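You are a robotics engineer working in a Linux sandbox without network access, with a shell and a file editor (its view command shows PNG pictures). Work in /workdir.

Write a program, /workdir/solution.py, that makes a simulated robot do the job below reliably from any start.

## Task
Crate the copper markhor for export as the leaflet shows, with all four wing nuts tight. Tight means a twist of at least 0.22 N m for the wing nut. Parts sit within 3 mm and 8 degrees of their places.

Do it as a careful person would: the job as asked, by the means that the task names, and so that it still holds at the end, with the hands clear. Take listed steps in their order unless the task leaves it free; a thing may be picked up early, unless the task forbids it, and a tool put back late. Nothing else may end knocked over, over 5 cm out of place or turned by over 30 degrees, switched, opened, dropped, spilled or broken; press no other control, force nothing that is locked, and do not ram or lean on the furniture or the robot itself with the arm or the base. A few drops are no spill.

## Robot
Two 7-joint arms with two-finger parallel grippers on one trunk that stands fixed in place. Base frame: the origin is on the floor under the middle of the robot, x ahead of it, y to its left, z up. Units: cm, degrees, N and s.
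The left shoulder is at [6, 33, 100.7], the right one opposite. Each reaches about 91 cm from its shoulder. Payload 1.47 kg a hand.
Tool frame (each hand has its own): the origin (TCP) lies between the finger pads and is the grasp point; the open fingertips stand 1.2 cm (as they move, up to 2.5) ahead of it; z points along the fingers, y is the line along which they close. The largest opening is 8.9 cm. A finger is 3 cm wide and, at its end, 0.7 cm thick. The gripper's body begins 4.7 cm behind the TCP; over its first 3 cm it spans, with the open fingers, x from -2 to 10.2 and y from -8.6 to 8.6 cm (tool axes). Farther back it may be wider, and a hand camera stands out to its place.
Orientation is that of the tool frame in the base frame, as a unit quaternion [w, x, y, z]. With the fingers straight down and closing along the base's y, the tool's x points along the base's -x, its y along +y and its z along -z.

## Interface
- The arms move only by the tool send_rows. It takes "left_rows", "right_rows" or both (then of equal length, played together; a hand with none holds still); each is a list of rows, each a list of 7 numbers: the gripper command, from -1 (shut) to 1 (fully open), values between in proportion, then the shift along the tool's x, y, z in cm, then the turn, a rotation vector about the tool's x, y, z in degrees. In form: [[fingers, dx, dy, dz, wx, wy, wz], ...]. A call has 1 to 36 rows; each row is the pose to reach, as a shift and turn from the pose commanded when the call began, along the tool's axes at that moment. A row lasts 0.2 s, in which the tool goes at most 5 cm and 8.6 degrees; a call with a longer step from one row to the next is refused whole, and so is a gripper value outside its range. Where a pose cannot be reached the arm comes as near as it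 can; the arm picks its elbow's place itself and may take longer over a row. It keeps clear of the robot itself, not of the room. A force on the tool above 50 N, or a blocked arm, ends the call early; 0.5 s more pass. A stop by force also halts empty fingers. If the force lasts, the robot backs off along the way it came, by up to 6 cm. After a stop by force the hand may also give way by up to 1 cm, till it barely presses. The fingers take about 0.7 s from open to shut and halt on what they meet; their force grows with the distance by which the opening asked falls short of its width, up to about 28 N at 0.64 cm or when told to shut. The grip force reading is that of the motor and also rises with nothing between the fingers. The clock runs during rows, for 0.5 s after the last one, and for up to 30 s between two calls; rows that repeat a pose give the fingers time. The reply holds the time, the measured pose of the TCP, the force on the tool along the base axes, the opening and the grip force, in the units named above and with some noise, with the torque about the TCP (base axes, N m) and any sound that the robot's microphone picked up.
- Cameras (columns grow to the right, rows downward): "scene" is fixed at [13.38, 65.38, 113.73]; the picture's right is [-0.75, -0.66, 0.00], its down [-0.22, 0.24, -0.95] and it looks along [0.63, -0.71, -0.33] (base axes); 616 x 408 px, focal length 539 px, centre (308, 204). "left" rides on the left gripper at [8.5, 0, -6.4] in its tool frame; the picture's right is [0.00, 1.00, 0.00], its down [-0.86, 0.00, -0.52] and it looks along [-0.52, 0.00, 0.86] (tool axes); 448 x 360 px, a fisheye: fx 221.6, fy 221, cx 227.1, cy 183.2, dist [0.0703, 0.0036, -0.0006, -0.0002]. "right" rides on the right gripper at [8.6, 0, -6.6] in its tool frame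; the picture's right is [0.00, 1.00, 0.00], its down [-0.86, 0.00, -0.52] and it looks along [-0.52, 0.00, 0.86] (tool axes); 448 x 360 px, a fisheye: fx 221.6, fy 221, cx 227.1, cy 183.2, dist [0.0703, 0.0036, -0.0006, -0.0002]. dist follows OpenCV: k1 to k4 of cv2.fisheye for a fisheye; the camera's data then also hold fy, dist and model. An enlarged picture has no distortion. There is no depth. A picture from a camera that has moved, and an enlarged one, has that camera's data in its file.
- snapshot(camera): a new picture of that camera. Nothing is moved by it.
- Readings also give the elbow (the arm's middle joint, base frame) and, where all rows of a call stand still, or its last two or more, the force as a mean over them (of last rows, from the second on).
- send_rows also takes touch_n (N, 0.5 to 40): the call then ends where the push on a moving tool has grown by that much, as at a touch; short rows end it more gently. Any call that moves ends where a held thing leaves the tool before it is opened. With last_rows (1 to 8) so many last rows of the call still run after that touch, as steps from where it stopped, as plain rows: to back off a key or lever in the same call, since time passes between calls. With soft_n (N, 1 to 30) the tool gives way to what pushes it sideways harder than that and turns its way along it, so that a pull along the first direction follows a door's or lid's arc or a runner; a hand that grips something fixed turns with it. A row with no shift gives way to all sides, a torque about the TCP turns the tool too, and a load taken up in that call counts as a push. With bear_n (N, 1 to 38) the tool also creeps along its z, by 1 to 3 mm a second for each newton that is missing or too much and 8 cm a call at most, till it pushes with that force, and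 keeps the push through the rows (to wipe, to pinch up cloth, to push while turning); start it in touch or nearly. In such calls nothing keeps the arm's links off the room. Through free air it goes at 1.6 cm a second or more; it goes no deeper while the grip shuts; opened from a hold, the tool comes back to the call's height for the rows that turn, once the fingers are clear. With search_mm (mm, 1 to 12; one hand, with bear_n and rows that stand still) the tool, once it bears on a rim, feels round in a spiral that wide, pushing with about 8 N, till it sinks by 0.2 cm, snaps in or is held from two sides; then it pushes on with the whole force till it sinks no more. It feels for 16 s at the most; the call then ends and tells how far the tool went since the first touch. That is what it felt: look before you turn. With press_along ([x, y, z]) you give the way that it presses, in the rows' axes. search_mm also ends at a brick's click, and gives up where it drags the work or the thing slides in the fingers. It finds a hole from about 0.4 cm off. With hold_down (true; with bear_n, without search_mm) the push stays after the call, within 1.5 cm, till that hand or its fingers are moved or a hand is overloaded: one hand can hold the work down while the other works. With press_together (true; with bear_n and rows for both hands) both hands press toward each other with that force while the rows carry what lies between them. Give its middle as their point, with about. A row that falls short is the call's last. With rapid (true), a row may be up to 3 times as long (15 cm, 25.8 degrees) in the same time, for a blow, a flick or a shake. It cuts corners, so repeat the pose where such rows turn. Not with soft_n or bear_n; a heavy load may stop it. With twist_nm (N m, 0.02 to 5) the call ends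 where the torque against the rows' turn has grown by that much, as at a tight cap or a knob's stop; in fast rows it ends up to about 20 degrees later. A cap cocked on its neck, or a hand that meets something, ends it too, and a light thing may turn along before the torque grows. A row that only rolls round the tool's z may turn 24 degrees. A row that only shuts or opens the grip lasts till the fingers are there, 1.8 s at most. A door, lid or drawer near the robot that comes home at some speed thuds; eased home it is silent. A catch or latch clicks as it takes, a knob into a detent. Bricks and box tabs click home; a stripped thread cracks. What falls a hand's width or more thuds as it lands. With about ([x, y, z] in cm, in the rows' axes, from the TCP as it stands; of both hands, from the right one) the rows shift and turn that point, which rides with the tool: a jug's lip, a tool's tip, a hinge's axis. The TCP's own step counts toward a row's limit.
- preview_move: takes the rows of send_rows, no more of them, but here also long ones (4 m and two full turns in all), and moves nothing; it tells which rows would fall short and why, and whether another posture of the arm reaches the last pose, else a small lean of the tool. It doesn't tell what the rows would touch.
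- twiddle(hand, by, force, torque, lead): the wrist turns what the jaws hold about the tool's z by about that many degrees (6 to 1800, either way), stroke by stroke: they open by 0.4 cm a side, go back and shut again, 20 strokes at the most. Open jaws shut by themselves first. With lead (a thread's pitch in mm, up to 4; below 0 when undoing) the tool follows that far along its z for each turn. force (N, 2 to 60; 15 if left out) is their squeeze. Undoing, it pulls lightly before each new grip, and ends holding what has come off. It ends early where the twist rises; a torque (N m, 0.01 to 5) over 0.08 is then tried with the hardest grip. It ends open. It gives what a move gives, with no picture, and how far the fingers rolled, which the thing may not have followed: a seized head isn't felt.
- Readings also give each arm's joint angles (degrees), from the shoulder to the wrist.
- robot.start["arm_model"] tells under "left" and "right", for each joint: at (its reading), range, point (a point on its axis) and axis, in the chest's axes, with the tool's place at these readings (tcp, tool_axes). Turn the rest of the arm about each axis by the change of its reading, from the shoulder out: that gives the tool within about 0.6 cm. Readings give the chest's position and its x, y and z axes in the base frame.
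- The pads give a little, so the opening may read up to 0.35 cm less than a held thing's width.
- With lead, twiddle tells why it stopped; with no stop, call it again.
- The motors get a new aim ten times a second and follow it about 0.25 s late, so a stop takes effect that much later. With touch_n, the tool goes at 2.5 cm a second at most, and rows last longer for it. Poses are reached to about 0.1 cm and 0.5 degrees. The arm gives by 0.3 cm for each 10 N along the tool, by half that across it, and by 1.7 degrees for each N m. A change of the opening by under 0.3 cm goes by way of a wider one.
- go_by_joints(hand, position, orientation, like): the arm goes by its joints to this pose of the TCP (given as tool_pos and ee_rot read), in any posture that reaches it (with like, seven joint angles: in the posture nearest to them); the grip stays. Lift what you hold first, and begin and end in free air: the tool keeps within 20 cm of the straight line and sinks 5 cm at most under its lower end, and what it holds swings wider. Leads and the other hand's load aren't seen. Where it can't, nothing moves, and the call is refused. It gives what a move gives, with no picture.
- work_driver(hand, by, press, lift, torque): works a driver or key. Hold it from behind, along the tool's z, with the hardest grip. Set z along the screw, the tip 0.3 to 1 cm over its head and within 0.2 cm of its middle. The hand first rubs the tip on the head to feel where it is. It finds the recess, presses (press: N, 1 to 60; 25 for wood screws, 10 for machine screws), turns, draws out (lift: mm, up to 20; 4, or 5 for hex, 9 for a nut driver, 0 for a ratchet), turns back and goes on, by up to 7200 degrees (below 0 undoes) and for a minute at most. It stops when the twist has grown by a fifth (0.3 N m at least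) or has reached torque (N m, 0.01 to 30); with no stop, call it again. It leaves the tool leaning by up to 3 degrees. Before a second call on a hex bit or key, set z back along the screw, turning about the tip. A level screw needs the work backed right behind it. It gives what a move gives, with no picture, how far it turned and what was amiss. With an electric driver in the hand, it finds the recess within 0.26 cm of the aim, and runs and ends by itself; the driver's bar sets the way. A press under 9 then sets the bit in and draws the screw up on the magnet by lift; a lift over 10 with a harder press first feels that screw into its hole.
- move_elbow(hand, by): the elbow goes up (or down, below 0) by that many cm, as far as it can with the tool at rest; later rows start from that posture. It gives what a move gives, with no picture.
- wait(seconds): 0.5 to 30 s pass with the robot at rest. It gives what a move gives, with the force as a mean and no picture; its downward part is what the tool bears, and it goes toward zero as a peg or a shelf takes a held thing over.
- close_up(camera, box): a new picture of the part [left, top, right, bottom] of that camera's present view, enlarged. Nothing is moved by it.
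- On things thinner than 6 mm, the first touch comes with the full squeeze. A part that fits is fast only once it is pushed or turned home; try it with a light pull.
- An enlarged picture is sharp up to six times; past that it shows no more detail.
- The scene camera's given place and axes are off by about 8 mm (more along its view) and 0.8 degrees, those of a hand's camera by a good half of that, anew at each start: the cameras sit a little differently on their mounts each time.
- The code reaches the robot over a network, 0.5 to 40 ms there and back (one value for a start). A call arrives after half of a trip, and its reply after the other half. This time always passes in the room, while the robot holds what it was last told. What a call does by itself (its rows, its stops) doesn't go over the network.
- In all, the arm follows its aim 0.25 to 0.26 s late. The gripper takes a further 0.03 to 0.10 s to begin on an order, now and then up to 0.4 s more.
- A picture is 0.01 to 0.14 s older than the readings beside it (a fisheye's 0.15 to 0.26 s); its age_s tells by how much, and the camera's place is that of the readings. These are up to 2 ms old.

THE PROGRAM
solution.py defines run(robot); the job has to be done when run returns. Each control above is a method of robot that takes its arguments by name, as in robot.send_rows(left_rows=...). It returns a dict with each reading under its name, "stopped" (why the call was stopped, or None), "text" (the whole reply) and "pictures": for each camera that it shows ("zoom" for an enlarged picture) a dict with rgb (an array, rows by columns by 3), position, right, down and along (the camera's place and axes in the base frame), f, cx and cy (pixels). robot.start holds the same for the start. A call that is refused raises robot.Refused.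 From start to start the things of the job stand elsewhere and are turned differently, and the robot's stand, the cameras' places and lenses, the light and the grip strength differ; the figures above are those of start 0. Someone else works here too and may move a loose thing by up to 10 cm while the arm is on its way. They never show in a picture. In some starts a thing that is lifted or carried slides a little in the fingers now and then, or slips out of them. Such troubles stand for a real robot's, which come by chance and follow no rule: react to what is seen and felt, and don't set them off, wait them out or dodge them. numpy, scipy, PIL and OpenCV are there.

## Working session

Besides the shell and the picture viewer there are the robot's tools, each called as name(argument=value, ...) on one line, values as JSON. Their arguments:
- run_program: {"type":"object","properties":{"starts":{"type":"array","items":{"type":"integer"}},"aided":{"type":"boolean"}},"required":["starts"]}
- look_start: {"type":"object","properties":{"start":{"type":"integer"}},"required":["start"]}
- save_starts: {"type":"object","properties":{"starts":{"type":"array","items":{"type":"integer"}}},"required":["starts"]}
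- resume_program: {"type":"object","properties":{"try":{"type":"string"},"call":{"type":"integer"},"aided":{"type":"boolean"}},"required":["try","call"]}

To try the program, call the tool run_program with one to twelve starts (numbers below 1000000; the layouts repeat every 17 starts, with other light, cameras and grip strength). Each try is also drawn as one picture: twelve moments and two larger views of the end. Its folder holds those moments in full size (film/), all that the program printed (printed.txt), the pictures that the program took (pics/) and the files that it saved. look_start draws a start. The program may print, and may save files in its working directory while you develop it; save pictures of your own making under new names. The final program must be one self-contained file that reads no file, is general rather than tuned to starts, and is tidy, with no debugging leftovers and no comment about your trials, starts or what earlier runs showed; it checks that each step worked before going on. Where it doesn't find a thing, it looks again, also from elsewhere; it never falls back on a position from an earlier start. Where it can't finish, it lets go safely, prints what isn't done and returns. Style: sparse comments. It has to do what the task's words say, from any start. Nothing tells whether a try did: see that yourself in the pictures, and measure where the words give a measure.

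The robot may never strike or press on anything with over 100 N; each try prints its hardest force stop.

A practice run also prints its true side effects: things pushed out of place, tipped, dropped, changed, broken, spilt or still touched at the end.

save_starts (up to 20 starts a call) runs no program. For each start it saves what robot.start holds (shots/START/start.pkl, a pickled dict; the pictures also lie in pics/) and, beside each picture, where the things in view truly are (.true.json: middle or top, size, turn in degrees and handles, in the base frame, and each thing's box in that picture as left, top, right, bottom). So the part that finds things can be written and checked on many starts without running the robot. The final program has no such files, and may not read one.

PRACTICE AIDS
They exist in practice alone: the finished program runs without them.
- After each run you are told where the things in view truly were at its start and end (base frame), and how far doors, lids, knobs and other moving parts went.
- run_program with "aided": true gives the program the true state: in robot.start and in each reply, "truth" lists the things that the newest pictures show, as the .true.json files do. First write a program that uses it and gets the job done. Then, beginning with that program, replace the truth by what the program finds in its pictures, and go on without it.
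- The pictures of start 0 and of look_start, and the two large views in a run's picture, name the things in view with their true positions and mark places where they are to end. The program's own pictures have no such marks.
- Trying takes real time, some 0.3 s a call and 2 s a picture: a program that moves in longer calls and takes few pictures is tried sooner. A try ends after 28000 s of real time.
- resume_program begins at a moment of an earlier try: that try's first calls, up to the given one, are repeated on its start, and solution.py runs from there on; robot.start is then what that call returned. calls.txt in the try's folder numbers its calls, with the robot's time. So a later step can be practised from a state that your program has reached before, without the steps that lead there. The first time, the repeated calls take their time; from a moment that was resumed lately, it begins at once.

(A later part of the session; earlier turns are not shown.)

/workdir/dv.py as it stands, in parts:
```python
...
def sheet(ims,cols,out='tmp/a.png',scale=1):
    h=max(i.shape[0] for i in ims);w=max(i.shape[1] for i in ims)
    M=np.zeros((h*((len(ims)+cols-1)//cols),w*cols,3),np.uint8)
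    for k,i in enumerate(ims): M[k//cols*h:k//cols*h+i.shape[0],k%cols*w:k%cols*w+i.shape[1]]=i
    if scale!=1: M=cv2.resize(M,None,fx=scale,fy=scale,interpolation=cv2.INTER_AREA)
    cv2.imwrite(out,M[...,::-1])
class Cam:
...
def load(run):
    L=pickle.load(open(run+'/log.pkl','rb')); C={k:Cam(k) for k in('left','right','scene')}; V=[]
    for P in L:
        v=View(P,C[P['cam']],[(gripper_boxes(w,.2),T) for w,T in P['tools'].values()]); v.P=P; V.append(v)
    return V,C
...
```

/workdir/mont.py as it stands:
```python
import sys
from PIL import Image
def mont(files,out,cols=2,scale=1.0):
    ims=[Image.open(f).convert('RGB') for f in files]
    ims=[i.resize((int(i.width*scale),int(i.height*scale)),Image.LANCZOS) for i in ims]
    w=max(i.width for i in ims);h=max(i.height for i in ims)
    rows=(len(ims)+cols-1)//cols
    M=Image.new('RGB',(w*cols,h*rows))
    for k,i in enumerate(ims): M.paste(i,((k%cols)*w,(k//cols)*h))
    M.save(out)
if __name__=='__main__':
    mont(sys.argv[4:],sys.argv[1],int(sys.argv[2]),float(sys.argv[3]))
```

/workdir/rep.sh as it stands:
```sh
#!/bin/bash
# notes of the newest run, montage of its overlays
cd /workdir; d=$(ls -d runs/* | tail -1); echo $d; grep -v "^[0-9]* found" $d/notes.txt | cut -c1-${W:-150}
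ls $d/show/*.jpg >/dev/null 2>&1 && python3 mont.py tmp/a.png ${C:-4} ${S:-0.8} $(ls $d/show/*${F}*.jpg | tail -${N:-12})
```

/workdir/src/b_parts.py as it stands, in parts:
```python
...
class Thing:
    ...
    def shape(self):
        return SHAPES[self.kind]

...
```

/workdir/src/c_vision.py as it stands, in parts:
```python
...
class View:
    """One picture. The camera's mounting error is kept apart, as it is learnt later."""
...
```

```bash
cd /workdir && ./rep.sh
```

```text
runs/014_start0
62 choose foam right <0.13 0.00 2.76|179.3 -0.0 15.7> <75.39 -4.96 76.05|0.0 0.0 0.2> 0.65
67 check foam 0.71 <-0.09 -0.00 -0.00|0.0 0.0 0.0>
71 gripped foam 5.65 <-0.05 -0.03 -0.10|0.2 -0.1 0.0> [-0.60 -0.40 1.90]
78 held foam 0.96 <-0.20 0.08 -0.33|-0.0 -0.1 0.5> 5.65
79 crate right 0.99 <75.40 -4.95 74.00|0.0 0.0 0.2>
82   ~ send_rows stopped in row 3 (right hand): the force on the tool changed by as much as was asked; the commanded pose now lies on the row's line, 
82 down stopped in row 3 (right hand): the force on the tool changed by as much as was asked; the commanded pose now lies on the row's line, as far al
86 check foam 1.00 <-0.02 0.01 -0.02|0.0 0.0 -0.4>
86 == state saved; real 28 s, clock 130
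92 check markhor 0.76 <-0.01 -0.04 -0.01|0.0 0.0 -0.3>
95 gripped markhor 3.77 <0.06 -0.05 -0.07|0.3 -0.3 0.0> [-1.20 -0.80 3.30]
98 held markhor 0.23 <-0.36 -0.08 -0.16|-3.8 -0.5 2.6> 2.92
```

View /workdir/tmp/a.png

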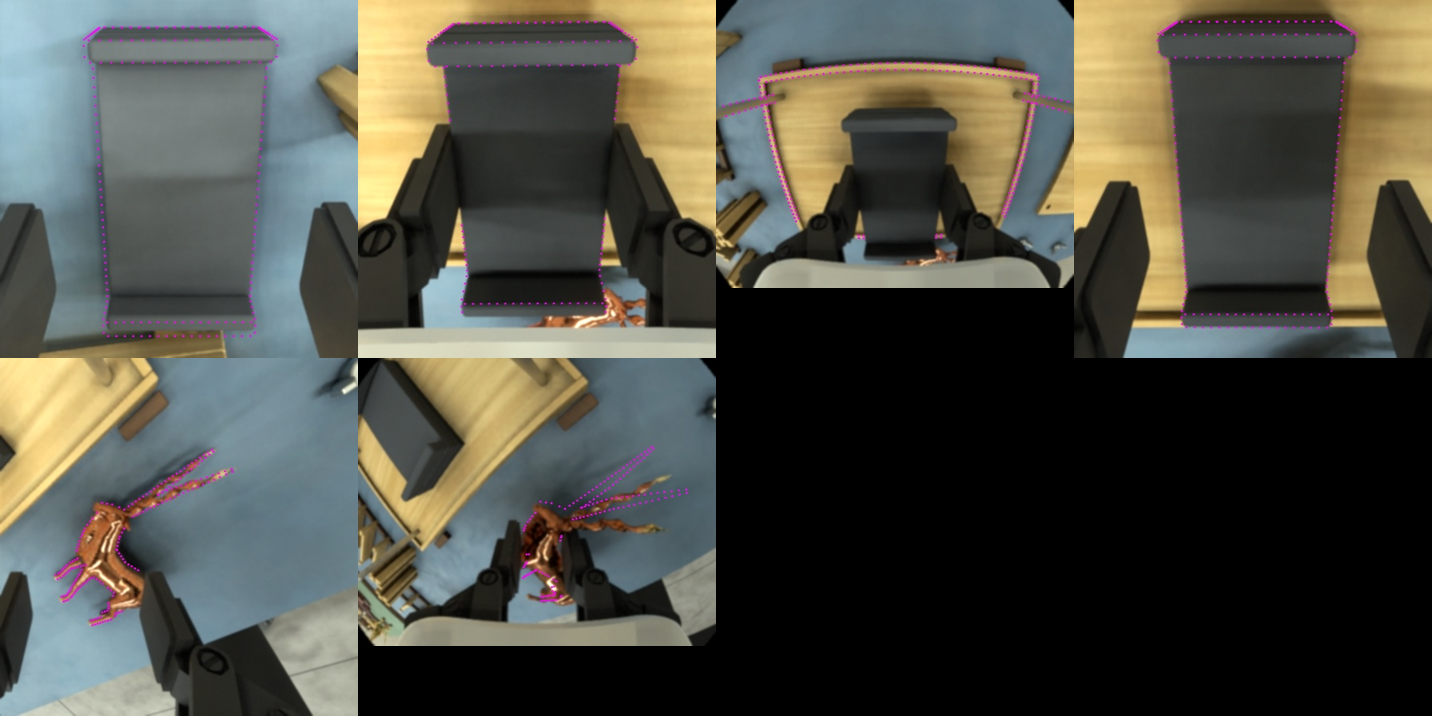

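```bash
cd /workdir && ls runs/014_start0/film | tail -4; tail -5 runs/014_start0/texts.txt | cut -c1-900; python3 - <<'E'
from dv import *
def lv(f):
    d=pickle.load(open(f,'rb')); c=Cam(d['name']); c.error,c.gain=d['error'],d['gain']; v=View(d['P'],c,d['screens']); v.P=d['P']; return v
open('dv.py','a').write('''def lv(f):
    d=pickle.load(open(f,'rb')); c=Cam(d['name']); c.error,c.gain=d['error'],d['gain']; v=View(d['P'],c,d['screens']); v.P=d['P']; return v
''')
v=lv('runs/014_start0/views/0098.pkl')
f=sorted(glob.glob('runs/014_start0/film/*'))
ims=[cv2.resize(v.P['rgb'][130:330,130:400],None,fx=2.5,fy=2.5,interpolation=cv2.INTER_CUBIC)]+[cv2.imread(x)[...,::-1] for x in f[-2:]]
print([i.shape for i in ims]); sheet([cv2.resize(i,None,fx=500/i.shape[0],fy=500/i.shape[0]) for i in ims],3,scale=.75)
E
```

```text
08_131s.png
09_139s.png
10_139s.png
11_143s.png
94 send_rows {'touch_n': 5} clock: 139.4 | left_tool_pos: [44.0, 42.0, 102.72] | left_ee_rot: [-0.001, 0.996, -0.002, 0.088] | left_contact_force: [0.5, 0.3, -0.9] | left_wrist_torque: [0.0, 0.05, 0.04] | left_gripper_width: 8.88 | left_gripper_force: 0.0 | left_joint angles: [-13.3, -24.9, -1.0, 133.7, 2.1, 61.3, -15.4] | left_elbow: [-1.22, 31.44, 129.36] | right_tool_pos: [61.14, -8.1, 77.41] | right_ee_rot: [-0.087, 0.925, -0.358, 0.093] | right_contact_force: [-0.7, -0.3, 0.0] | right_wrist_torque: [-0.02, -0.02, 0.01] | right_gripper_width: 5.65 | right_gripper_force: 0.0 | right_joint angles: [25.1, 33.1, -0.7, 110.5, -0.8, 21.8, 67.6] | right_elbow: [24.72, -24.45, 122.34] | right joints allow a turn about the tool's z of: [150.0, -280.0] | chest position: [-0.01, 0.01, 100.7] | chest axes: [[1.0, 0.0, 0.0], [0.0, 1.0, 0.0], [0.0, 0.0, 1.0]]
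95 send_rows {} clock: 141.0 | left_tool_pos: [44.0, 42.0, 102.72] | left_ee_rot: [-0.001, 0.996, -0.002, 0.088] | left_contact_force: [0.7, 0.0, -0.1] | left_mean force: [0.11, -0.16, 0.1] | left_wrist_torque: [0.01, -0.01, 0.04] | left_gripper_width: 8.88 | left_gripper_force: 0.0 | left_joint angles: [-13.3, -24.8, -1.1, 133.7, 2.1, 61.3, -15.4] | left_elbow: [-1.22, 31.44, 129.36] | right_tool_pos: [61.14, -8.08, 77.49] | right_ee_rot: [-0.088, 0.925, -0.359, 0.091] | right_contact_force: [-1.2, -0.8, 3.3] | right_mean force: [-0.46, -0.19, 1.99] | right_wrist_torque: [0.16, 0.0, 0.03] | right_gripper_width: 3.77 | right_gripper_force: 28.4 | right_joint angles: [24.6, 33.0, -0.3, 110.5, -0.4, 22.0, 67.2] | right_elbow: [24.44, -24.62, 122.63] | right joints allow a turn about the tool's z of: [150.0, -280.0] | chest position: [-0.02, 0.01, 100.7] | chest axes: [[1.0, 0.0, 0.0001], [
96 send_rows {} clock: 142.4 | left_tool_pos: [44.0, 42.0, 102.72] | left_ee_rot: [-0.001, 0.996, -0.002, 0.088] | left_contact_force: [0.3, 0.3, -0.2] | left_wrist_torque: [-0.05, 0.0, 0.01] | left_gripper_width: 8.88 | left_gripper_force: 0.0 | left_joint angles: [-13.3, -24.8, -1.1, 133.7, 2.1, 61.3, -15.4] | left_elbow: [-1.22, 31.44, 129.36] | right_tool_pos: [61.0, -8.07, 79.38] | right_ee_rot: [-0.086, 0.925, -0.358, 0.093] | right_contact_force: [0.5, 0.2, -2.1] | right_wrist_torque: [0.0, -0.02, -0.01] | right_gripper_width: 2.92 | right_gripper_force: 27.3 | right_joint angles: [25.4, 30.5, -1.0, 110.8, -0.9, 24.2, 67.8] | right_elbow: [23.53, -24.92, 123.39] | right joints allow a turn about the tool's z of: [150.0, -280.0] | chest position: [-0.01, 0.01, 100.7] | chest axes: [[1.0, 0.0, 0.0], [0.0, 1.0, 0.0], [0.0, 0.0, 1.0]]
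97 wait {'seconds': 0.5} clock: 143.4 | left_tool_pos: [44.0, 42.0, 102.72] | left_ee_rot: [-0.001, 0.996, -0.002, 0.088] | left_contact_force: [0.7, -0.2, -0.3] | left_mean force: [-0.18, 0.11, -0.08] | left_wrist_torque: [0.0, 0.04, 0.01] | left_gripper_width: 8.88 | left_gripper_force: 0.1 | left_joint angles: [-13.3, -24.9, -1.1, 133.7, 2.1, 61.3, -15.4] | left_elbow: [-1.22, 31.44, 129.36] | right_tool_pos: [61.02, -8.06, 79.4] | right_ee_rot: [-0.086, 0.925, -0.358, 0.093] | right_contact_force: [-0.3, -0.8, -1.4] | right_mean force: [-0.09, -0.14, -1.17] | right_wrist_torque: [0.01, -0.02, -0.03] | right_gripper_width: 2.92 | right_gripper_force: 26.6 | right_joint angles: [25.4, 30.5, -0.9, 110.8, -0.9, 24.2, 67.8] | right_elbow: [23.84, -24.84, 123.52] | chest position: [-0.01, 0.01, 100.7] | chest axes: [[1.0, 0.0, 0.0], [0.0, 1.0, 0.0], [0.0, 0.0, 1.0]]
98 snapshot {'camera': 'right'} taken
[(500, 675, 3), (400, 640, 3), (400, 640, 3)]
```

View /workdir/tmp/a.png

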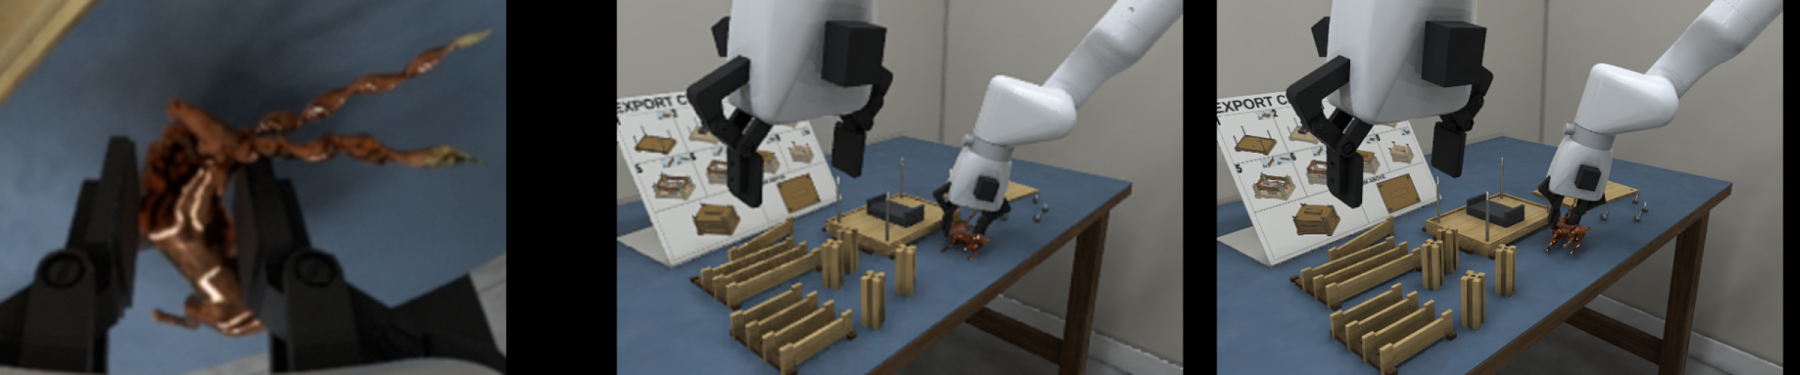

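```bash
cd /workdir; ls; ls src runs; wc -l src/*; cat build.sh rep.sh; cat src/a_geom.py src/b_parts.py
```

```text
__pycache__
build.sh
dev0.py
dv.py
m_base.py
m_cal.py
m_carve.py
m_limbs.py
m_mark.py
m_parts.py
mont.py
pics
rep.sh
runs
shots
solution.py
src
start0
t_find.py
tmp
vis0.py
runs:
001_start0
003_start2
004_start0
005_start2
006_start0
007_start0
008_start0
009_start0
010_start3
011_start17
011_start18
011_start21
011_start23
011_start24
011_start26
011_start27
011_start30
011_start32
011_start33
012_start0
013_start0
014_start0

src:
a_geom.py
b_parts.py
c_vision.py
d_find.py
e_arm.py
f_bench.py
g_job.py
x_survey.py
z_dev.py
  149 src/a_geom.py
   83 src/b_parts.py
  137 src/c_vision.py
   89 src/d_find.py
  182 src/e_arm.py
  257 src/f_bench.py
   70 src/g_job.py
   16 src/x_survey.py
   46 src/z_dev.py
 1029 total
#!/bin/bash
# dev build: ./build.sh 'python body of run'
cd /workdir
cat src/[a-h]_*.py src/z_dev.py > solution.py
echo "def run(robot):" >> solution.py
echo "$1" | sed 's/^/    /' >> solution.py
python3 -m py_compile solution.py
#!/bin/bash
# notes of the newest run, montage of its overlays
cd /workdir; d=$(ls -d runs/* | tail -1); echo $d; grep -v "^[0-9]* found" $d/notes.txt | cut -c1-${W:-150}
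ls $d/show/*.jpg >/dev/null 2>&1 && python3 mont.py tmp/a.png ${C:-4} ${S:-0.8} $(ls $d/show/*${F}*.jpg | tail -${N:-12})
"""Crates the markhor: foam bed, markhor, posts, two tiers of slats, lid, wing nuts.

Lengths are in cm, angles in degrees; poses are 4x4 matrices in the base frame.
"""
import itertools

import cv2
import numpy as np
from scipy.spatial.transform import Rotation


class Trouble(Exception):
    """A step did not work."""


# ---------------------------------------------------------------- geometry

def pose(at=(0, 0, 0), turn=(0, 0, 0)):
    T = np.eye(4)
    T[:3, :3] = Rotation.from_rotvec(np.radians(turn)).as_matrix()
    T[:3, 3] = at
    return T


def flat(x=0, y=0, z=0, yaw=0):
    return pose((x, y, z), (0, 0, yaw))


def pointing(azimuth, tilt=0, lean=0):
    """Fingers down, camera toward the azimuth; tilted toward the camera and leant along the jaws."""
    return flat(yaw=azimuth) @ pose(turn=(0, -tilt, 0)) @ pose(turn=(180 + lean, 0, 0))


def inverse(T):
    return np.linalg.inv(T)


def apply(T, points):
    return np.asarray(points, float) @ T[:3, :3].T + T[:3, 3]


def moved(T, by):
    return pose(by) @ T


def lifted(T, dz):
    return moved(T, (0, 0, dz))


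def turn_of(T):
    return np.degrees(Rotation.from_matrix(T[:3, :3]).as_rotvec())


def yaw_of(T):
    return np.degrees(np.arctan2(T[1, 0], T[0, 0]))


def tilt_of(T):
    return np.degrees(np.arccos(np.clip(T[2, 2], -1, 1)))


def wrap(angle, period=360):
    return (angle + period / 2) % period - period / 2


def norm(v):
    return np.linalg.norm(v, axis=-1)


def unit(v):
    return v / np.maximum(norm(v), 1e-12)[..., None]


def apart(A, B):
    return norm(A[:3, 3] - B[:3, 3])


def as_boxes(rows):
    return np.sort(np.array(rows, float).reshape(-1, 3, 2), axis=2)


def depth_in(points, boxes):
    """How deep each point lies in the boxes; negative outside."""
    if not len(boxes):
        return np.full(len(points), -99.0)
    out = np.maximum(boxes[None, :, :, 0] - points[:, None], points[:, None] - boxes[None, :, :, 1])
    return -(norm(np.maximum(out, 0)) + np.minimum(out.max(2), 0)).min(1)


def hidden(points, eye, boxes):
    if not len(boxes):
        return np.zeros(len(points), bool)
    way = eye - points
    way = np.where(abs(way) < 1e-9, 1e-9, way)[:, None]
    a = (boxes[None, :, :, 0] - points[:, None]) / way
    b = (boxes[None, :, :, 1] - points[:, None]) / way
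    enter, leave = np.minimum(a, b).max(2), np.maximum(a, b).min(2)
    return ((leave > enter) & (leave > 0) & (enter < 1)).any(1)


def along(a, b, step):
    a, b = np.array(a, float), np.array(b, float)
    n = max(1, int(norm(b[:3] - a[:3]) / step))
    return a + (b - a) * ((np.arange(n) + 0.5) / n)[:, None]


class Shape:
    """A part as boxes, level rings (x, y, z, radius), lines and round limbs (two such rings)."""

    def __init__(self, boxes=(), rings=(), lines=(), limbs=(), cover=(), step=0.3, period=180, tint=None):
        self.period, self.tint = period, tint
        self.boxes = as_boxes(list(boxes) + list(cover))
        rows = [row for box in as_boxes(boxes) for row in self.box_edges(box, step)]
        for x, y, z, r in rings:
            for a in np.linspace(0, 2 * np.pi, 16, endpoint=False):
                rows.append([x + r * np.cos(a), y + r * np.sin(a), z, -np.sin(a), np.cos(a), 0, 0, 0, 0.02])
        for a, b in lines:
            rows += [[*p, *unit(np.subtract(b, a)), 0, 0, 0.02] for p in along(a, b, step)]
        self.edges = np.array(rows).reshape(-1, 9)
        self.balls = np.array([[*p, *unit(np.subtract(b, a)[:3]), k] for k, (a, b) in enumerate(limbs)
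                               for p in along(a, b, step)]).reshape(-1, 8)
        self.hull = np.r_[np.c_[self.edges[::2, :3], np.zeros(len(self.edges[::2]))], self.balls[:, :4]]
        body = np.r_[self.edges[:, :3], self.balls[:, :3]]
        self.bounds = np.array([body.min(0), body.max(0)])
        self.corners = np.array(list(itertools.product(*self.bounds.T)))

    def box_edges(self, box, step):
        axes = np.eye(3)
        for i, j, k in (0, 1, 2), (1, 2, 0), (2, 0, 1):
            for sj, sk in itertools.product((0, 1), repeat=2):
                base = axes[j] * box[j, sj] + axes[k] * box[k, sk]
                points = along(base + axes[i] * box[i, 0], base + axes[i] * box[i, 1], step)
                u, v = 0.02 * axes[j] * (2 * sj - 1), 0.02 * axes[k] * (2 * sk - 1)
                sharp = np.all([depth_in(points + d, self.boxes) < 0 for d in (u - v, v - u, u + v)], 0)
                yield from ([*p, *axes[i], *(u + v)] for p in points[sharp])

    def outline(self, eye):
        """Points and directions of the edges seen from the eye."""
        edges = self.edges[~hidden(self.edges[:, :3] + self.edges[:, 6:], eye, self.boxes), :6]
        if len(self.balls):
            centre, radius, axis, limb = np.split(self.balls, [3, 4, 7], axis=1)
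            side = radius * unit(np.cross(eye - centre, axis))
            rim, axis, limb = np.r_[centre + side, centre - side], np.r_[axis, -axis], np.r_[limb, limb]
            off = norm(np.cross(centre[None] - rim[:, None], unit(eye - rim)[:, None]))
            covered = ((off < radius.T - 0.02) & (limb != limb[:len(centre)].T)).any(1)
            edges = np.r_[edges, np.c_[rim, axis][~covered & ~hidden(rim, eye, self.boxes)]]
        return edges[:, :3], edges[:, 3:]


# ---------------------------------------------------------------- the kit

ROD_X, ROD_Y, ROD_TOP = 6.35, 9.34, 11.5
FLOOR, RIM, TIER = 2.0, 2.57, 3.7
LID_SEAT, LID_THICK = FLOOR + 2 * TIER, 0.75
SIGNS = (-1, 1)
CORNERS = [(i * ROD_X, j * ROD_Y) for i in SIGNS for j in SIGNS]


def copper(rgb):
    red = (rgb[..., 0] - rgb[..., 1]) / (rgb[..., 0] + rgb[..., 1] + 20)
    return np.clip(np.maximum((red - 0.02) / 0.18, (rgb[..., 0] + rgb[..., 2] - 370) / 40), 0, 1)


def slat_shape(half):
    tabs = [[i * half, i * (half - 1.54), -0.29, 0.29, 0, TIER - 0.02] for i in SIGNS]
    return Shape([[-half, half, -0.29, 0.29, 0.52, TIER - 0.52], *tabs])


def pallet_shape():
    a, b, wall = 8.19, 11.17, 0.47
    rim = [box for i in SIGNS for box in ([i * a, i * (a - wall), -b, b, FLOOR, RIM],
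                                          [-a, a, i * b, i * (b - wall), FLOOR, RIM])]
    return Shape(rim, rings=[(x, y, ROD_TOP, 0.19) for x, y in CORNERS],
                 limbs=[((x, y, 3, 0.29), (x, y, ROD_TOP - 0.3, 0.29)) for x, y in CORNERS],
                 cover=[[-a, a, -b, b, 0, FLOOR]], step=0.5)


def markhor_shape():
    chains = [
        [(-2.41, 2.38, 0, 1.26), (-0.45, 2.65, -0.12, 1.13), (0.92, 2.45, -0.11, 1.32)],
        [(1.56, 1.32, 0.09, 0.75), (2.04, 0.33, 0, 0.64), (2.32, -0.59, -0.06, 0.65)],
        [(2.29, -0.78, -0.08, 0.78), (2.97, -0.72, -0.22, 0.59), (3.88, -0.47, -0.2, 0.31)],
        [(2.41, 3.21, -0.19, 0.39), (2.8, 2.16, -0.25, 0.45), (3.0, 1.17, -0.23, 0.54), (3.09, 0.19, -0.2, 0.52)],
        [(2.0, 2.7, -0.1, 0.6), (2.3, 1.5, -0.1, 0.7), (2.6, 0.3, -0.1, 0.6)],
        [(-2.59, 3.0, -0.04, 0.69), (-2.93, 2.11, -0.04, 0.73)],
        [(-3.39, 1.79, 0.09, 0.31), (-4.14, 1.1, 0.11, 0.1)],
        [(1.25, 3.61, 0.58, 0.46), (1.04, 5.43, 0.57, 0.23), (0.78, 6.72, 0.56, 0.19), (0.99, 7.44, 0.52, 0.21)],
        [(1.6, 3.61, -0.89, 0.43), (2.17, 5.44, -1.08, 0.23), (2.16, 6.85, -1.12, 0.19), (2.34, 7.45, -1.05, 0.2)],
        [(-2.03, 3.47, 0.69, 0.67), (-1.92, 4.17, 0.72, 0.47), (-2.67, 5.36, 0.75, 0.22), (-2.16, 7.45, 0.68, 0.19)],
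        [(-2.42, 3.31, -0.72, 0.57), (-2.49, 4.21, -0.74, 0.43), (-3.49, 5.25, -0.74, 0.23), (-3.0, 7.39, -0.85, 0.2)],
        [(2.16, -1.67, 0.16, 0.24), (1.71, -4.13, 1.15, 0.24), (1.0, -7.03, 2.72, 0.05)],
        [(2.2, -1.61, -0.34, 0.25), (1.57, -4.05, -1.18, 0.22), (0.8, -7.15, -2.51, 0.07)]]
    return Shape(limbs=[pair for chain in chains for pair in zip(chain, chain[1:])],
                 step=0.25, period=360, tint=copper)


def nut_shape():
    wings = [((i * a, j * 0.13, za), (i * b, j * 0.13, zb)) for i in SIGNS for j in SIGNS
             for a, za, b, zb in ((0.75, 0.95, 1.2, 1.7), (1.15, 1.76, 1.6, 1.76))]
    return Shape(rings=[(0, 0, 0.86, 0.62), (0, 0, 0.86, 0.4)], lines=wings, step=0.1,
                 cover=[[-0.45, 0.45, -0.45, 0.45, 0, 0.8], *[[i * 0.9, i * 1.6, -0.1, 0.1, 0.7, 1.2] for i in SIGNS]])


SHAPES = {
    "pallet": pallet_shape(),
    "foam": Shape([[-5.37, 5.37, -2.78, 2.78, 0, 1.95],
                   *[[i * 5.37, i * 4.73, -2.78, 2.78, 0, 3.26] for i in SIGNS]]),
    "markhor": markhor_shape(),
    "post": Shape([[-0.68, 0.68, -0.68, 0.68, 0, 7.4],
                   *[[i * 0.38, i * 1.28, j * 0.38, j * 1.28, 0, 7.4] for i in SIGNS for j in SIGNS]],
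                  rings=[(0, 0, 7.4, 0.36)], step=0.25, period=90),
    "long slat": slat_shape(8.6),
    "short slat": slat_shape(5.6),
    "lid": Shape([[-10.66, 10.66, -7.67, 7.67, 0, LID_THICK], [-5.3, 5.3, -1.36, 1.36, 0, 2.3]],
                 rings=[(y, x, LID_THICK, 0.37) for x, y in CORNERS], step=0.5),
    "wing nut": nut_shape(),
}


class Thing:
    def __init__(self, kind, T):
        self.kind, self.pose = kind, T

    @property
    def shape(self):
        return SHAPES[self.kind]

    @property
    def middle(self):
        return apply(self.pose, self.shape.bounds.mean(0))
```

```bash
cd /workdir; cat src/c_vision.py src/d_find.py
```

```text
# ---------------------------------------------------------------- pictures

class View:
    """One picture. The camera's mounting error is kept apart, as it is learnt later."""

    def __init__(self, picture, camera, screens):
        self.camera, self.screens = camera, screens
        self.image = cv2.GaussianBlur(picture["rgb"].astype(np.float32), (0, 0), 0.8)
        self.given = camera_pose(picture)
        self.focal = np.array([picture["f"], picture.get("fy", picture["f"])])
        self.centre = np.array([picture["cx"], picture["cy"]]) - 0.5
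        self.dist = picture.get("dist")

    @property
    def pose(self):
        return self.given @ self.camera.error

    @property
    def eye(self):
        return self.pose[:3, 3]

    def pixels(self, points, place=None):
        C = apply(inverse(self.pose if place is None else place), points)
        if self.dist is None:
            return C[..., :2] / np.maximum(C[..., 2:], 1e-3) * self.focal + self.centre
        angle = np.arctan2(norm(C[..., :2]), C[..., 2])
        bent = angle * np.polyval([*self.dist[::-1], 1], angle ** 2)
        return unit(C[..., :2]) * bent[..., None] * self.focal + self.centre

    def shows(self, points, screens=(), border=4):
        uv = self.pixels(points)
        seen = ((uv > border) & (uv < np.array(self.image.shape[1::-1]) - 1 - border)).all(1)
        for boxes, T in [*self.screens, *screens]:
            back = inverse(T)
            seen[seen] = ~hidden(apply(back, points[seen]), apply(back, self.eye), boxes)
        return seen

    def sample(self, uv):
        uv = uv.astype(np.float32)
        rgb = cv2.remap(self.image, uv[..., 0], uv[..., 1], cv2.INTER_LINEAR, borderMode=cv2.BORDER_REPLICATE)
        return rgb * self.camera.gain

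    def match(self, shape, T, reach, screens):
        """Pairs the visible outline with the nearest clear colour steps across it."""
        local, ways = shape.outline(apply(inverse(T), self.eye))
        points = apply(T, local)
        uv = self.pixels(points)
        ways = (self.pixels(apply(T, local + 0.01 * ways)) - uv) / 0.01
        scale = self.focal[0] / norm(points - self.eye)
        keep = self.shows(points, screens) & (norm(ways) > 0.3 * scale)
        if keep.sum() < 3:
            return None
        local, uv, ways, scale = local[keep], uv[keep], unit(ways[keep]), scale[keep]
        normal = ways[:, ::-1] * [-1, 1]
        span = max(reach * np.median(scale), 2)
        steps = np.arange(-int(span) - 3, int(span) + 4)
        across = uv[:, None] + steps[:, None] * normal[:, None]
        profile = sum(self.sample(across + k * ways[:, None]) for k in (-2, 0, 2)) / 3
        if shape.tint:
            profile = 100 * shape.tint(profile)
            slope = np.maximum(profile[:, 2:] - profile[:, :-2], 0) / 2
        else:
            slope = norm(profile[:, 2:] - profile[:, :-2]) / 2
        a, b, c = slope[:, :-2], slope[:, 1:-1], slope[:, 2:]
        offset = steps[2:-2] + 0.5 * (a - c) / np.minimum(a - 2 * b + c, -1e-6)
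        peak = np.where((b >= a) & (b > c) & (abs(offset) < span), b, 0)
        expected = 0
        if reach > 0.2:
            expected, span = best_shift(b / (b + 12), uv, normal, span)[:, None], max(span / 4, 2)
        peak *= abs(offset - expected) < span
        best = np.arange(len(uv)), np.argmax(np.sqrt(peak) * np.exp(-((offset - expected) / span) ** 2), 1)
        weight = np.where(peak[best] > 2, np.minimum(peak[best] / 10, 1), 0)
        return local, uv + normal * np.where(weight > 0, offset[best], 0)[:, None], normal, scale, weight


def best_shift(strength, uv, normal, span):
    """The slide, turn and growth in the picture that lays most of the outline on edges, as offsets across it."""
    arm = uv - uv.mean(0)
    arm /= norm(arm).max()
    modes = np.c_[normal, (arm[:, ::-1] * [-1, 1] * normal).sum(1), (arm * normal).sum(1)]
    slides, turns = np.linspace(-span, span, 2 * min(int(span), 9) + 1), np.linspace(-0.6, 0.6, 7) * span
    motions = np.stack(np.meshgrid(slides, slides, turns, turns), -1).reshape(-1, 4).astype(np.float32)
    strength = cv2.blur(strength, (int(span / 8) | 1, 1))
    middle = strength.shape[1] // 2
    some = np.arange(0, len(uv), len(uv) // 150 + 1)
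    index = np.clip((motions @ modes[some].T.astype(np.float32) + (middle + 0.5)).astype(np.int32), 0, 2 * middle)
    votes = strength[some, index].mean(1) * (1 - 0.05 * (norm(motions) / span) ** 2)
    return modes @ motions[votes.argmax()]


def camera_pose(picture):
    U, _, V = np.linalg.svd(np.array([picture[k] for k in ("right", "down", "along")], float).T)
    T = pose(picture["position"])
    T[:3, :3] = U @ V
    return T


def fit(shape, T, views, slack, reach=0.5, screens=(), mount=(0,) * 6):
    """Lays the shape's edges on the pictures, from T on, within the slack (its own axes).

    Gives the pose and the share of the outline that was found. With mount, the slack of the
    camera's place, the camera's error is put right as well.
    """
    slack = np.r_[slack, mount].astype(float)
    free = np.flatnonzero(slack)
    x = np.zeros(12)
    camera = views[0].camera
    error = camera.error
    for span in [reach, *(r for r in (0.6, 0.3) if r < reach), 0.16, 0.12, 0.1]:
        pairs = [(v, v.match(shape, T @ pose(x[:3], x[3:6]), span, screens)) for v in views]
        pairs = [(v, m) for v, m in pairs if m]
        weight = np.concatenate([m[4] for _, m in pairs] + [[]])
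        if np.count_nonzero(weight) < 10:
            camera.error = error
            return T, 0.0

        def misses(x):
            camera.error = error @ pose(x[6:9], x[9:])
            now = T @ pose(x[:3], x[3:6])
            return np.concatenate([((v.pixels(apply(now, local)) - uv) * normal).sum(1) / scale
                                   for v, (local, uv, normal, scale, _) in pairs])

        start = misses(x)
        J = np.stack([(misses(x + 1e-3 * np.eye(12)[i]) - start) / 1e-3 for i in free], 1)
        step = np.zeros(len(free))
        for k in range(12):
            miss = start + J @ step
            spread = max(2.2 * np.median(abs(miss[weight > 0])), 0.025, 2 * span * 0.6 ** k)
            w = weight / (1 + (miss / spread) ** 2) ** 2 / 0.1 ** 2
            step = -np.linalg.solve(J.T @ (J * w[:, None]) + np.diag(slack[free] ** -2),
                                    J.T @ (w * start) + x[free] / slack[free] ** 2)
        x[free] += step
        miss = misses(x)
    close = np.maximum(0.07, 0.7 / np.concatenate([m[3] for _, m in pairs]))
    return T @ pose(x[:3], x[3:6]), np.mean((abs(miss) < close) & (weight > 0))


def wood(rgb):
    return np.clip((rgb[..., 1] - rgb[..., 2]) / (rgb[..., 1] + rgb[..., 2] + 20) / 0.1, 0, 1)


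def grey(rgb):
    return np.clip(2 - np.ptp(rgb, axis=-1) / (rgb.sum(-1) + 60) / 0.06, 0, 1)


class Chart:
    """Several views laid flat on level planes, where edges at that height coincide."""

    def __init__(self, views, middle, half, cell=0.15):
        self.views, self.cell, self.layers = views, cell, {}
        axes = [np.arange(m - h, m + h, cell) for m, h in zip(middle, half)]
        self.grid = np.stack(np.meshgrid(*axes, indexing="ij"), -1)

    def layer(self, z):
        """Edge strength in twelve directions, and each view's colours and coverage."""
        if z not in self.layers:
            size = self.grid.shape[1::-1]
            coarse = np.insert(cv2.resize(self.grid, None, fx=0.25, fy=0.25), 2, z, axis=2)
            edges, colours, seen = 0, [], []
            for view in self.views:
                shown = view.shows(coarse.reshape(-1, 3)).reshape(coarse.shape[:2])
                seen.append(cv2.resize(shown.astype(np.float32), size))
                colours.append(view.sample(cv2.resize(view.pixels(coarse), size)))
                gx, gy = (cv2.Sobel(np.log(colours[-1] + 25), -1, k, 1 - k) / 8 / self.cell for k in (0, 1))
                xx, xy, yy = (gx * gx).sum(2), (gx * gy).sum(2), (gy * gy).sum(2)
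                a = np.radians(np.arange(0, 180, 15, dtype=np.float32))[:, None, None]
                power = np.sin(a) ** 2 * xx - np.sin(2 * a) * xy + np.cos(a) ** 2 * yy
                edges = edges + seen[-1] * np.maximum(2 * power - xx - yy, 0) / (xx + yy + 0.6)
            self.layers[z] = edges / np.maximum(sum(seen), 1.3), colours, seen
        return self.layers[z]

    def colour(self, z, test):
        _, colours, seen = self.layer(z)
        return sum(test(c) * s for c, s in zip(colours, seen)) / np.maximum(sum(seen), 1)

    def gather(self, image, points):
        half = int(abs(points).max() / self.cell) + 1
        kernel = np.zeros((2 * half + 1,) * 2, np.float32)
        np.add.at(kernel, tuple(np.round(points / self.cell).astype(int).T + half), 1)
        return cv2.filter2D(image, -1, kernel, borderType=cv2.BORDER_CONSTANT)

    def scores(self, kind, floor, yaw):
        shape, turn = SHAPES[kind], flat(yaw=yaw)
        if shape.tint:
            body = shape.balls[abs(shape.balls[:, 2]) < 1.2]
            rim = shape.outline(np.array([0, 0, 99.0]))[0]
            red = self.colour(floor, shape.tint)
            return (self.gather(red, apply(turn, body[:, :3])[:, :2]) / len(body)
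                    - 0.3 * self.gather(red, apply(turn, 1.25 * rim)[:, :2]) / len(rim))
        top = shape.edges[(shape.edges[:, 8] > 0) & (shape.edges[:, 5] == 0) & (shape.edges[:, 2] > 0.6)]
        top = top[np.isin(top[:, 2], LEVELS[kind])]
        points = apply(turn, top[:, :3])[:, :2]
        bins = np.round((np.degrees(np.arctan2(top[:, 4], top[:, 3])) + yaw) / 15).astype(int) % 12
        score = sum(self.gather(self.layer(floor + z)[0][b], points[(top[:, 2] == z) & (bins == b)])
                    for z, b in set(zip(top[:, 2], bins))) / len(top)
        z = LEVELS[kind][0]
        inner = (top[:, :3] - 12 * top[:, 6:])[top[:, 2] == z]
        key = z + floor, kind
        if key not in self.layers:
            self.layers[key] = self.colour(floor + z, grey if kind in ("foam", "wing nut") else wood)
        return score * self.gather(self.layers[key], apply(turn, inner)[:, :2]) / len(inner)

    def candidates(self, kind, floor, count):
        """The likeliest poses of the kind, standing on the floor."""
        shape = SHAPES[kind]
        size = norm(shape.bounds[1, :2])
        yaws = np.linspace(0, shape.period, int(shape.period / min(25 / size, 15)), endpoint=False)
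        best, turn = np.zeros(self.grid.shape[:2], np.float32), np.zeros(self.grid.shape[:2])
        for yaw in yaws:
            score = self.scores(kind, floor, yaw)
            turn[score > best] = yaw
            best = np.maximum(best, score)
        found = []
        for _ in range(count):
            cell = np.unravel_index(best.argmax(), best.shape)
            T = flat(*self.grid[cell], floor, turn[cell])
            found.append((float(best[cell]), T))
            near = abs((self.grid - self.grid[cell]) @ T[:2, :2]) < np.maximum(shape.bounds[1, :2], 0.9)
            best[near.all(2)] = 0
        return found


LEVELS = {"pallet": [RIM], "foam": [1.95, 3.26], "post": [7.4], "lid": [LID_THICK], "wing nut": [0.86, 1.76],
          "long slat": [TIER - 0.52, TIER - 0.02], "short slat": [TIER - 0.52, TIER - 0.02]}
```

```bash
cd /workdir; cat src/e_arm.py
```

```text
# ---------------------------------------------------------------- the robot

OPEN = 8.88
ARM_SPAN, WRIST_BACK, WRIST_ASIDE = 64.88, 24.7, 7.6


def fingertip(width):
    """How far the fingertips stand ahead of the TCP."""
    return 2.5 - 5.5 * (1 - np.sqrt(1 - ((width / 2 - 0.82) / 5.5) ** 2))


def gripper_boxes(width, margin=0.0):
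    w, tip = width / 2, fingertip(width)
    rows = [[-2.5, 2.5, -5.2, 5.2, -14, -4.7], [-3.7, 3.7, -4.8, 4.8, -24, -9], [-5.8, -3, -1.5, 1.5, -12, -7.5]]
    for i in SIGNS:
        rows += [[-1.5, 1.5, i * w, i * (w + 0.7), tip - 5, tip],
                 [-1.1, 1.1, i * w, i * (w + 1.35), tip - 5, tip - 1.3],
                 [-1.6, 1.6, i * w, i * (w + 1.6), tip - 7, tip - 3.9],
                 [-0.9, 0.9, i * w, i * (w + 3.2), tip - 7, tip - 4.7],
                 [-0.9, 0.9, i * w, i * (5.2 + 0.8 * w), tip - 9.5, tip - 5.7]]
    return as_boxes(rows) + [-margin, margin]


class Camera:
    def __init__(self, rig, name, picture, tool=np.eye(4)):
        self.rig, self.name, self.error, self.gain = rig, name, np.eye(4), np.ones(3, np.float32)
        self.wide = View(picture, self, [])
        self.mount = inverse(tool) @ self.wide.given

    def predicted(self):
        arm = self.rig.arms.get(self.name)
        self.wide.given = arm.pose @ self.mount if arm else self.mount
        return self.wide

    def take(self, points=None):
        """A picture, enlarged around the points."""
        box = None
        if points is not None:
            size = np.array(self.wide.image.shape[1::-1])
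            uv = np.clip(self.predicted().pixels(points), 0, size)
            side = np.clip(np.ptp(uv, axis=0).max() + 16, 70, None)
            if side < 270:
                corner = np.clip((uv.min(0) + uv.max(0) - side) / 2, 0, size - side)
                box = [int(v) for v in (*corner, *(corner + side))]
        reply = self.rig.robot.close_up(camera=self.name, box=box) if box else self.rig.robot.snapshot(camera=self.name)
        screens = [(gripper_boxes(arm.width, 0.2), arm.pose) for arm in self.rig.arms.values()]
        return View(reply["pictures"]["zoom" if box else self.name], self, screens)


class Arm:
    def __init__(self, rig, side):
        self.rig, self.side, self.grip = rig, side, 1.0
        self.sign = 1 if side == "left" else -1
        self.model = rig.reading["arm_model"][side]
        self.chest = pose(rig.reading["chest position"])
        self.chest[:3, :3] = np.array(rig.reading["chest axes"]).T
        self.shoulder = apply(self.chest, self.model["point"][1])

    def read(self, name):
        return np.array(self.rig.reading[f"{self.side}_{name}"], float)

    @property
    def pose(self):
        T = pose(self.read("tool_pos"))
        T[:3, :3] = Rotation.from_quat(np.roll(self.read("ee_rot"), -1)).as_matrix()
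        return T

    @property
    def width(self):
        return float(self.read("gripper_width"))

    @property
    def camera(self):
        return self.rig.cameras[self.side]

    def bearing(self, point):
        return np.degrees(np.arctan2(point[1] - self.shoulder[1], point[0] - self.shoulder[0]))

    def roll(self, T):
        return wrap(yaw_of(T) - self.bearing(T[:3, 3]))

    def spare(self, T):
        """How much reach is left at this pose of the tool."""
        way = T[:3, 3] - WRIST_BACK * T[:3, 2] - self.shoulder
        ahead = way @ T[:3, 2]
        return ARM_SPAN - np.hypot(ahead, norm(way - ahead * T[:3, 2]) - WRIST_ASIDE)

    def posture(self, goal):
        """Joint angles for the pose, with the elbow up and the arm untwisted."""
        M = self.model
        goal = inverse(self.chest) @ goal
        facing = np.degrees(np.arctan2(goal[1, 3] - M["point"][1][1], goal[0, 3] - M["point"][1][0]))
        q = np.array([-self.sign * facing, 30, 0, 90, 0, 55, self.sign * wrap(yaw_of(goal) - facing)])
        for it in range(60):
            T, axes, points = np.eye(4), [], []
            for axis, point, angle in zip(unit(np.array(M["axis"])), np.array(M["point"]), q - M["at"]):
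                axes.append(T[:3, :3] @ axis)
                points.append(apply(T, point))
                T = T @ pose(point, axis * angle) @ pose(-point)
            T = T @ pose(M["tcp"])
            T[:3, :3] = T[:3, :3] @ np.array(M["tool_axes"]).T
            miss = np.r_[goal[:3, 3] - T[:3, 3], 20 * np.radians(turn_of(goal @ inverse(T)))]
            J = np.r_[np.cross(axes, T[:3, 3] - np.array(points)).T, 20 * np.array(axes).T]
            K = J.T @ np.linalg.inv(J @ J.T + 0.5 * np.eye(6))
            untwist = -np.radians(q) * [0, 0, 0.3, 0, 0.1, 0, 0] * (it < 45)
            step = K @ miss + untwist - K @ J @ untwist
            q = q + np.degrees(step * min(1, 0.3 / max(abs(step).max(), 1e-9)))
        return q

    def rows(self, goal, speed=4.0, count=None):
        """Rows along the straight line, with a soft start and end."""
        now = self.pose
        step = inverse(now) @ goal
        shift, turn = step[:3, 3], turn_of(step)
        count = count or int(np.ceil(max(1.5 * norm(shift) / speed, 1.5 * norm(turn) / (2 * speed), 1)))
        t = np.arange(1, count + 1) / count
        return [[self.grip, *map(float, shift * s), *map(float, turn * s)] for s in t * t * (3 - 2 * t)]

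    def send(self, rows, **options):
        return self.rig.call("send_rows", **{f"{self.side}_rows": rows}, **options)

    def go(self, goal, speed=4.0, **options):
        """A straight move; gives the reason if it was stopped."""
        rolled = self.roll(goal) - self.roll(self.pose)
        rows = self.rows(goal, speed)
        if len(rows) <= 36 and abs(rolled) < 150:
            return self.send(rows, **options)
        now = self.pose
        half = pose(now[:3, 3]) @ flat(yaw=rolled / 2) @ pose(-now[:3, 3]) @ now
        half[:3, 3] = (now[:3, 3] + goal[:3, 3]) / 2
        return self.go(half, speed, **options) or self.go(goal, speed, **options)

    def travel(self, goal, speed=4.0):
        stopped = self.go(goal, speed)
        if stopped and apart(self.pose, goal) > 1:
            raise Trouble(f"the {self.side} arm was stopped: {stopped}")

    def swing(self, goal):
        """A move by the joints, through free air."""
        quat = np.roll(Rotation.from_matrix(goal[:3, :3]).as_quat(), 1)
        try:
            self.rig.call("go_by_joints", hand=self.side, position=goal[:3, 3].tolist(),
                          orientation=quat.tolist(), like=self.posture(goal).tolist())
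        except self.rig.robot.Refused:
            self.travel(goal)

    def settle(self, goal, point=(0, 0, 0), within=0.04):
        """Small corrections till the point, which rides with the tool, is where the goal has it."""
        for _ in range(5):
            if norm((apply(self.pose, point) - apply(goal, point))[:2]) < within and apart(self.pose, goal) < 0.3:
                break
            rows = self.rows(goal, 1.5)
            self.send(rows + rows[-1:])

    def jaws(self, width):
        """Sets the opening; 0 grips."""
        self.grip = float(np.clip(2 * width / OPEN - 1, -1, 1))
        self.send([[self.grip, 0, 0, 0, 0, 0, 0]])

    def viewpoint(self, point, distance, azimuth, tilt=31, lean=0):
        """The tool pose from which the hand's camera looks at the point."""
        T = pointing(azimuth, tilt, lean)
        return moved(T, np.array(point) - apply(T @ self.camera.mount, (0, 0, distance)))


class Rig:
    def __init__(self, robot):
        self.robot, self.reading = robot, robot.start
        self.arms = {side: Arm(self, side) for side in ("left", "right")}
        self.cameras = {}
        for name in ("scene", "left", "right"):
            picture = robot.start["pictures"].get(name) or robot.snapshot(camera=name)["pictures"][name]
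            self.cameras[name] = Camera(self, name, picture, self.arms[name].pose if name in self.arms else np.eye(4))

    def call(self, name, **arguments):
        self.reading = getattr(self.robot, name)(**arguments)
        return self.reading["stopped"]

    def rest(self):
        self.call("wait", seconds=0.5)
```

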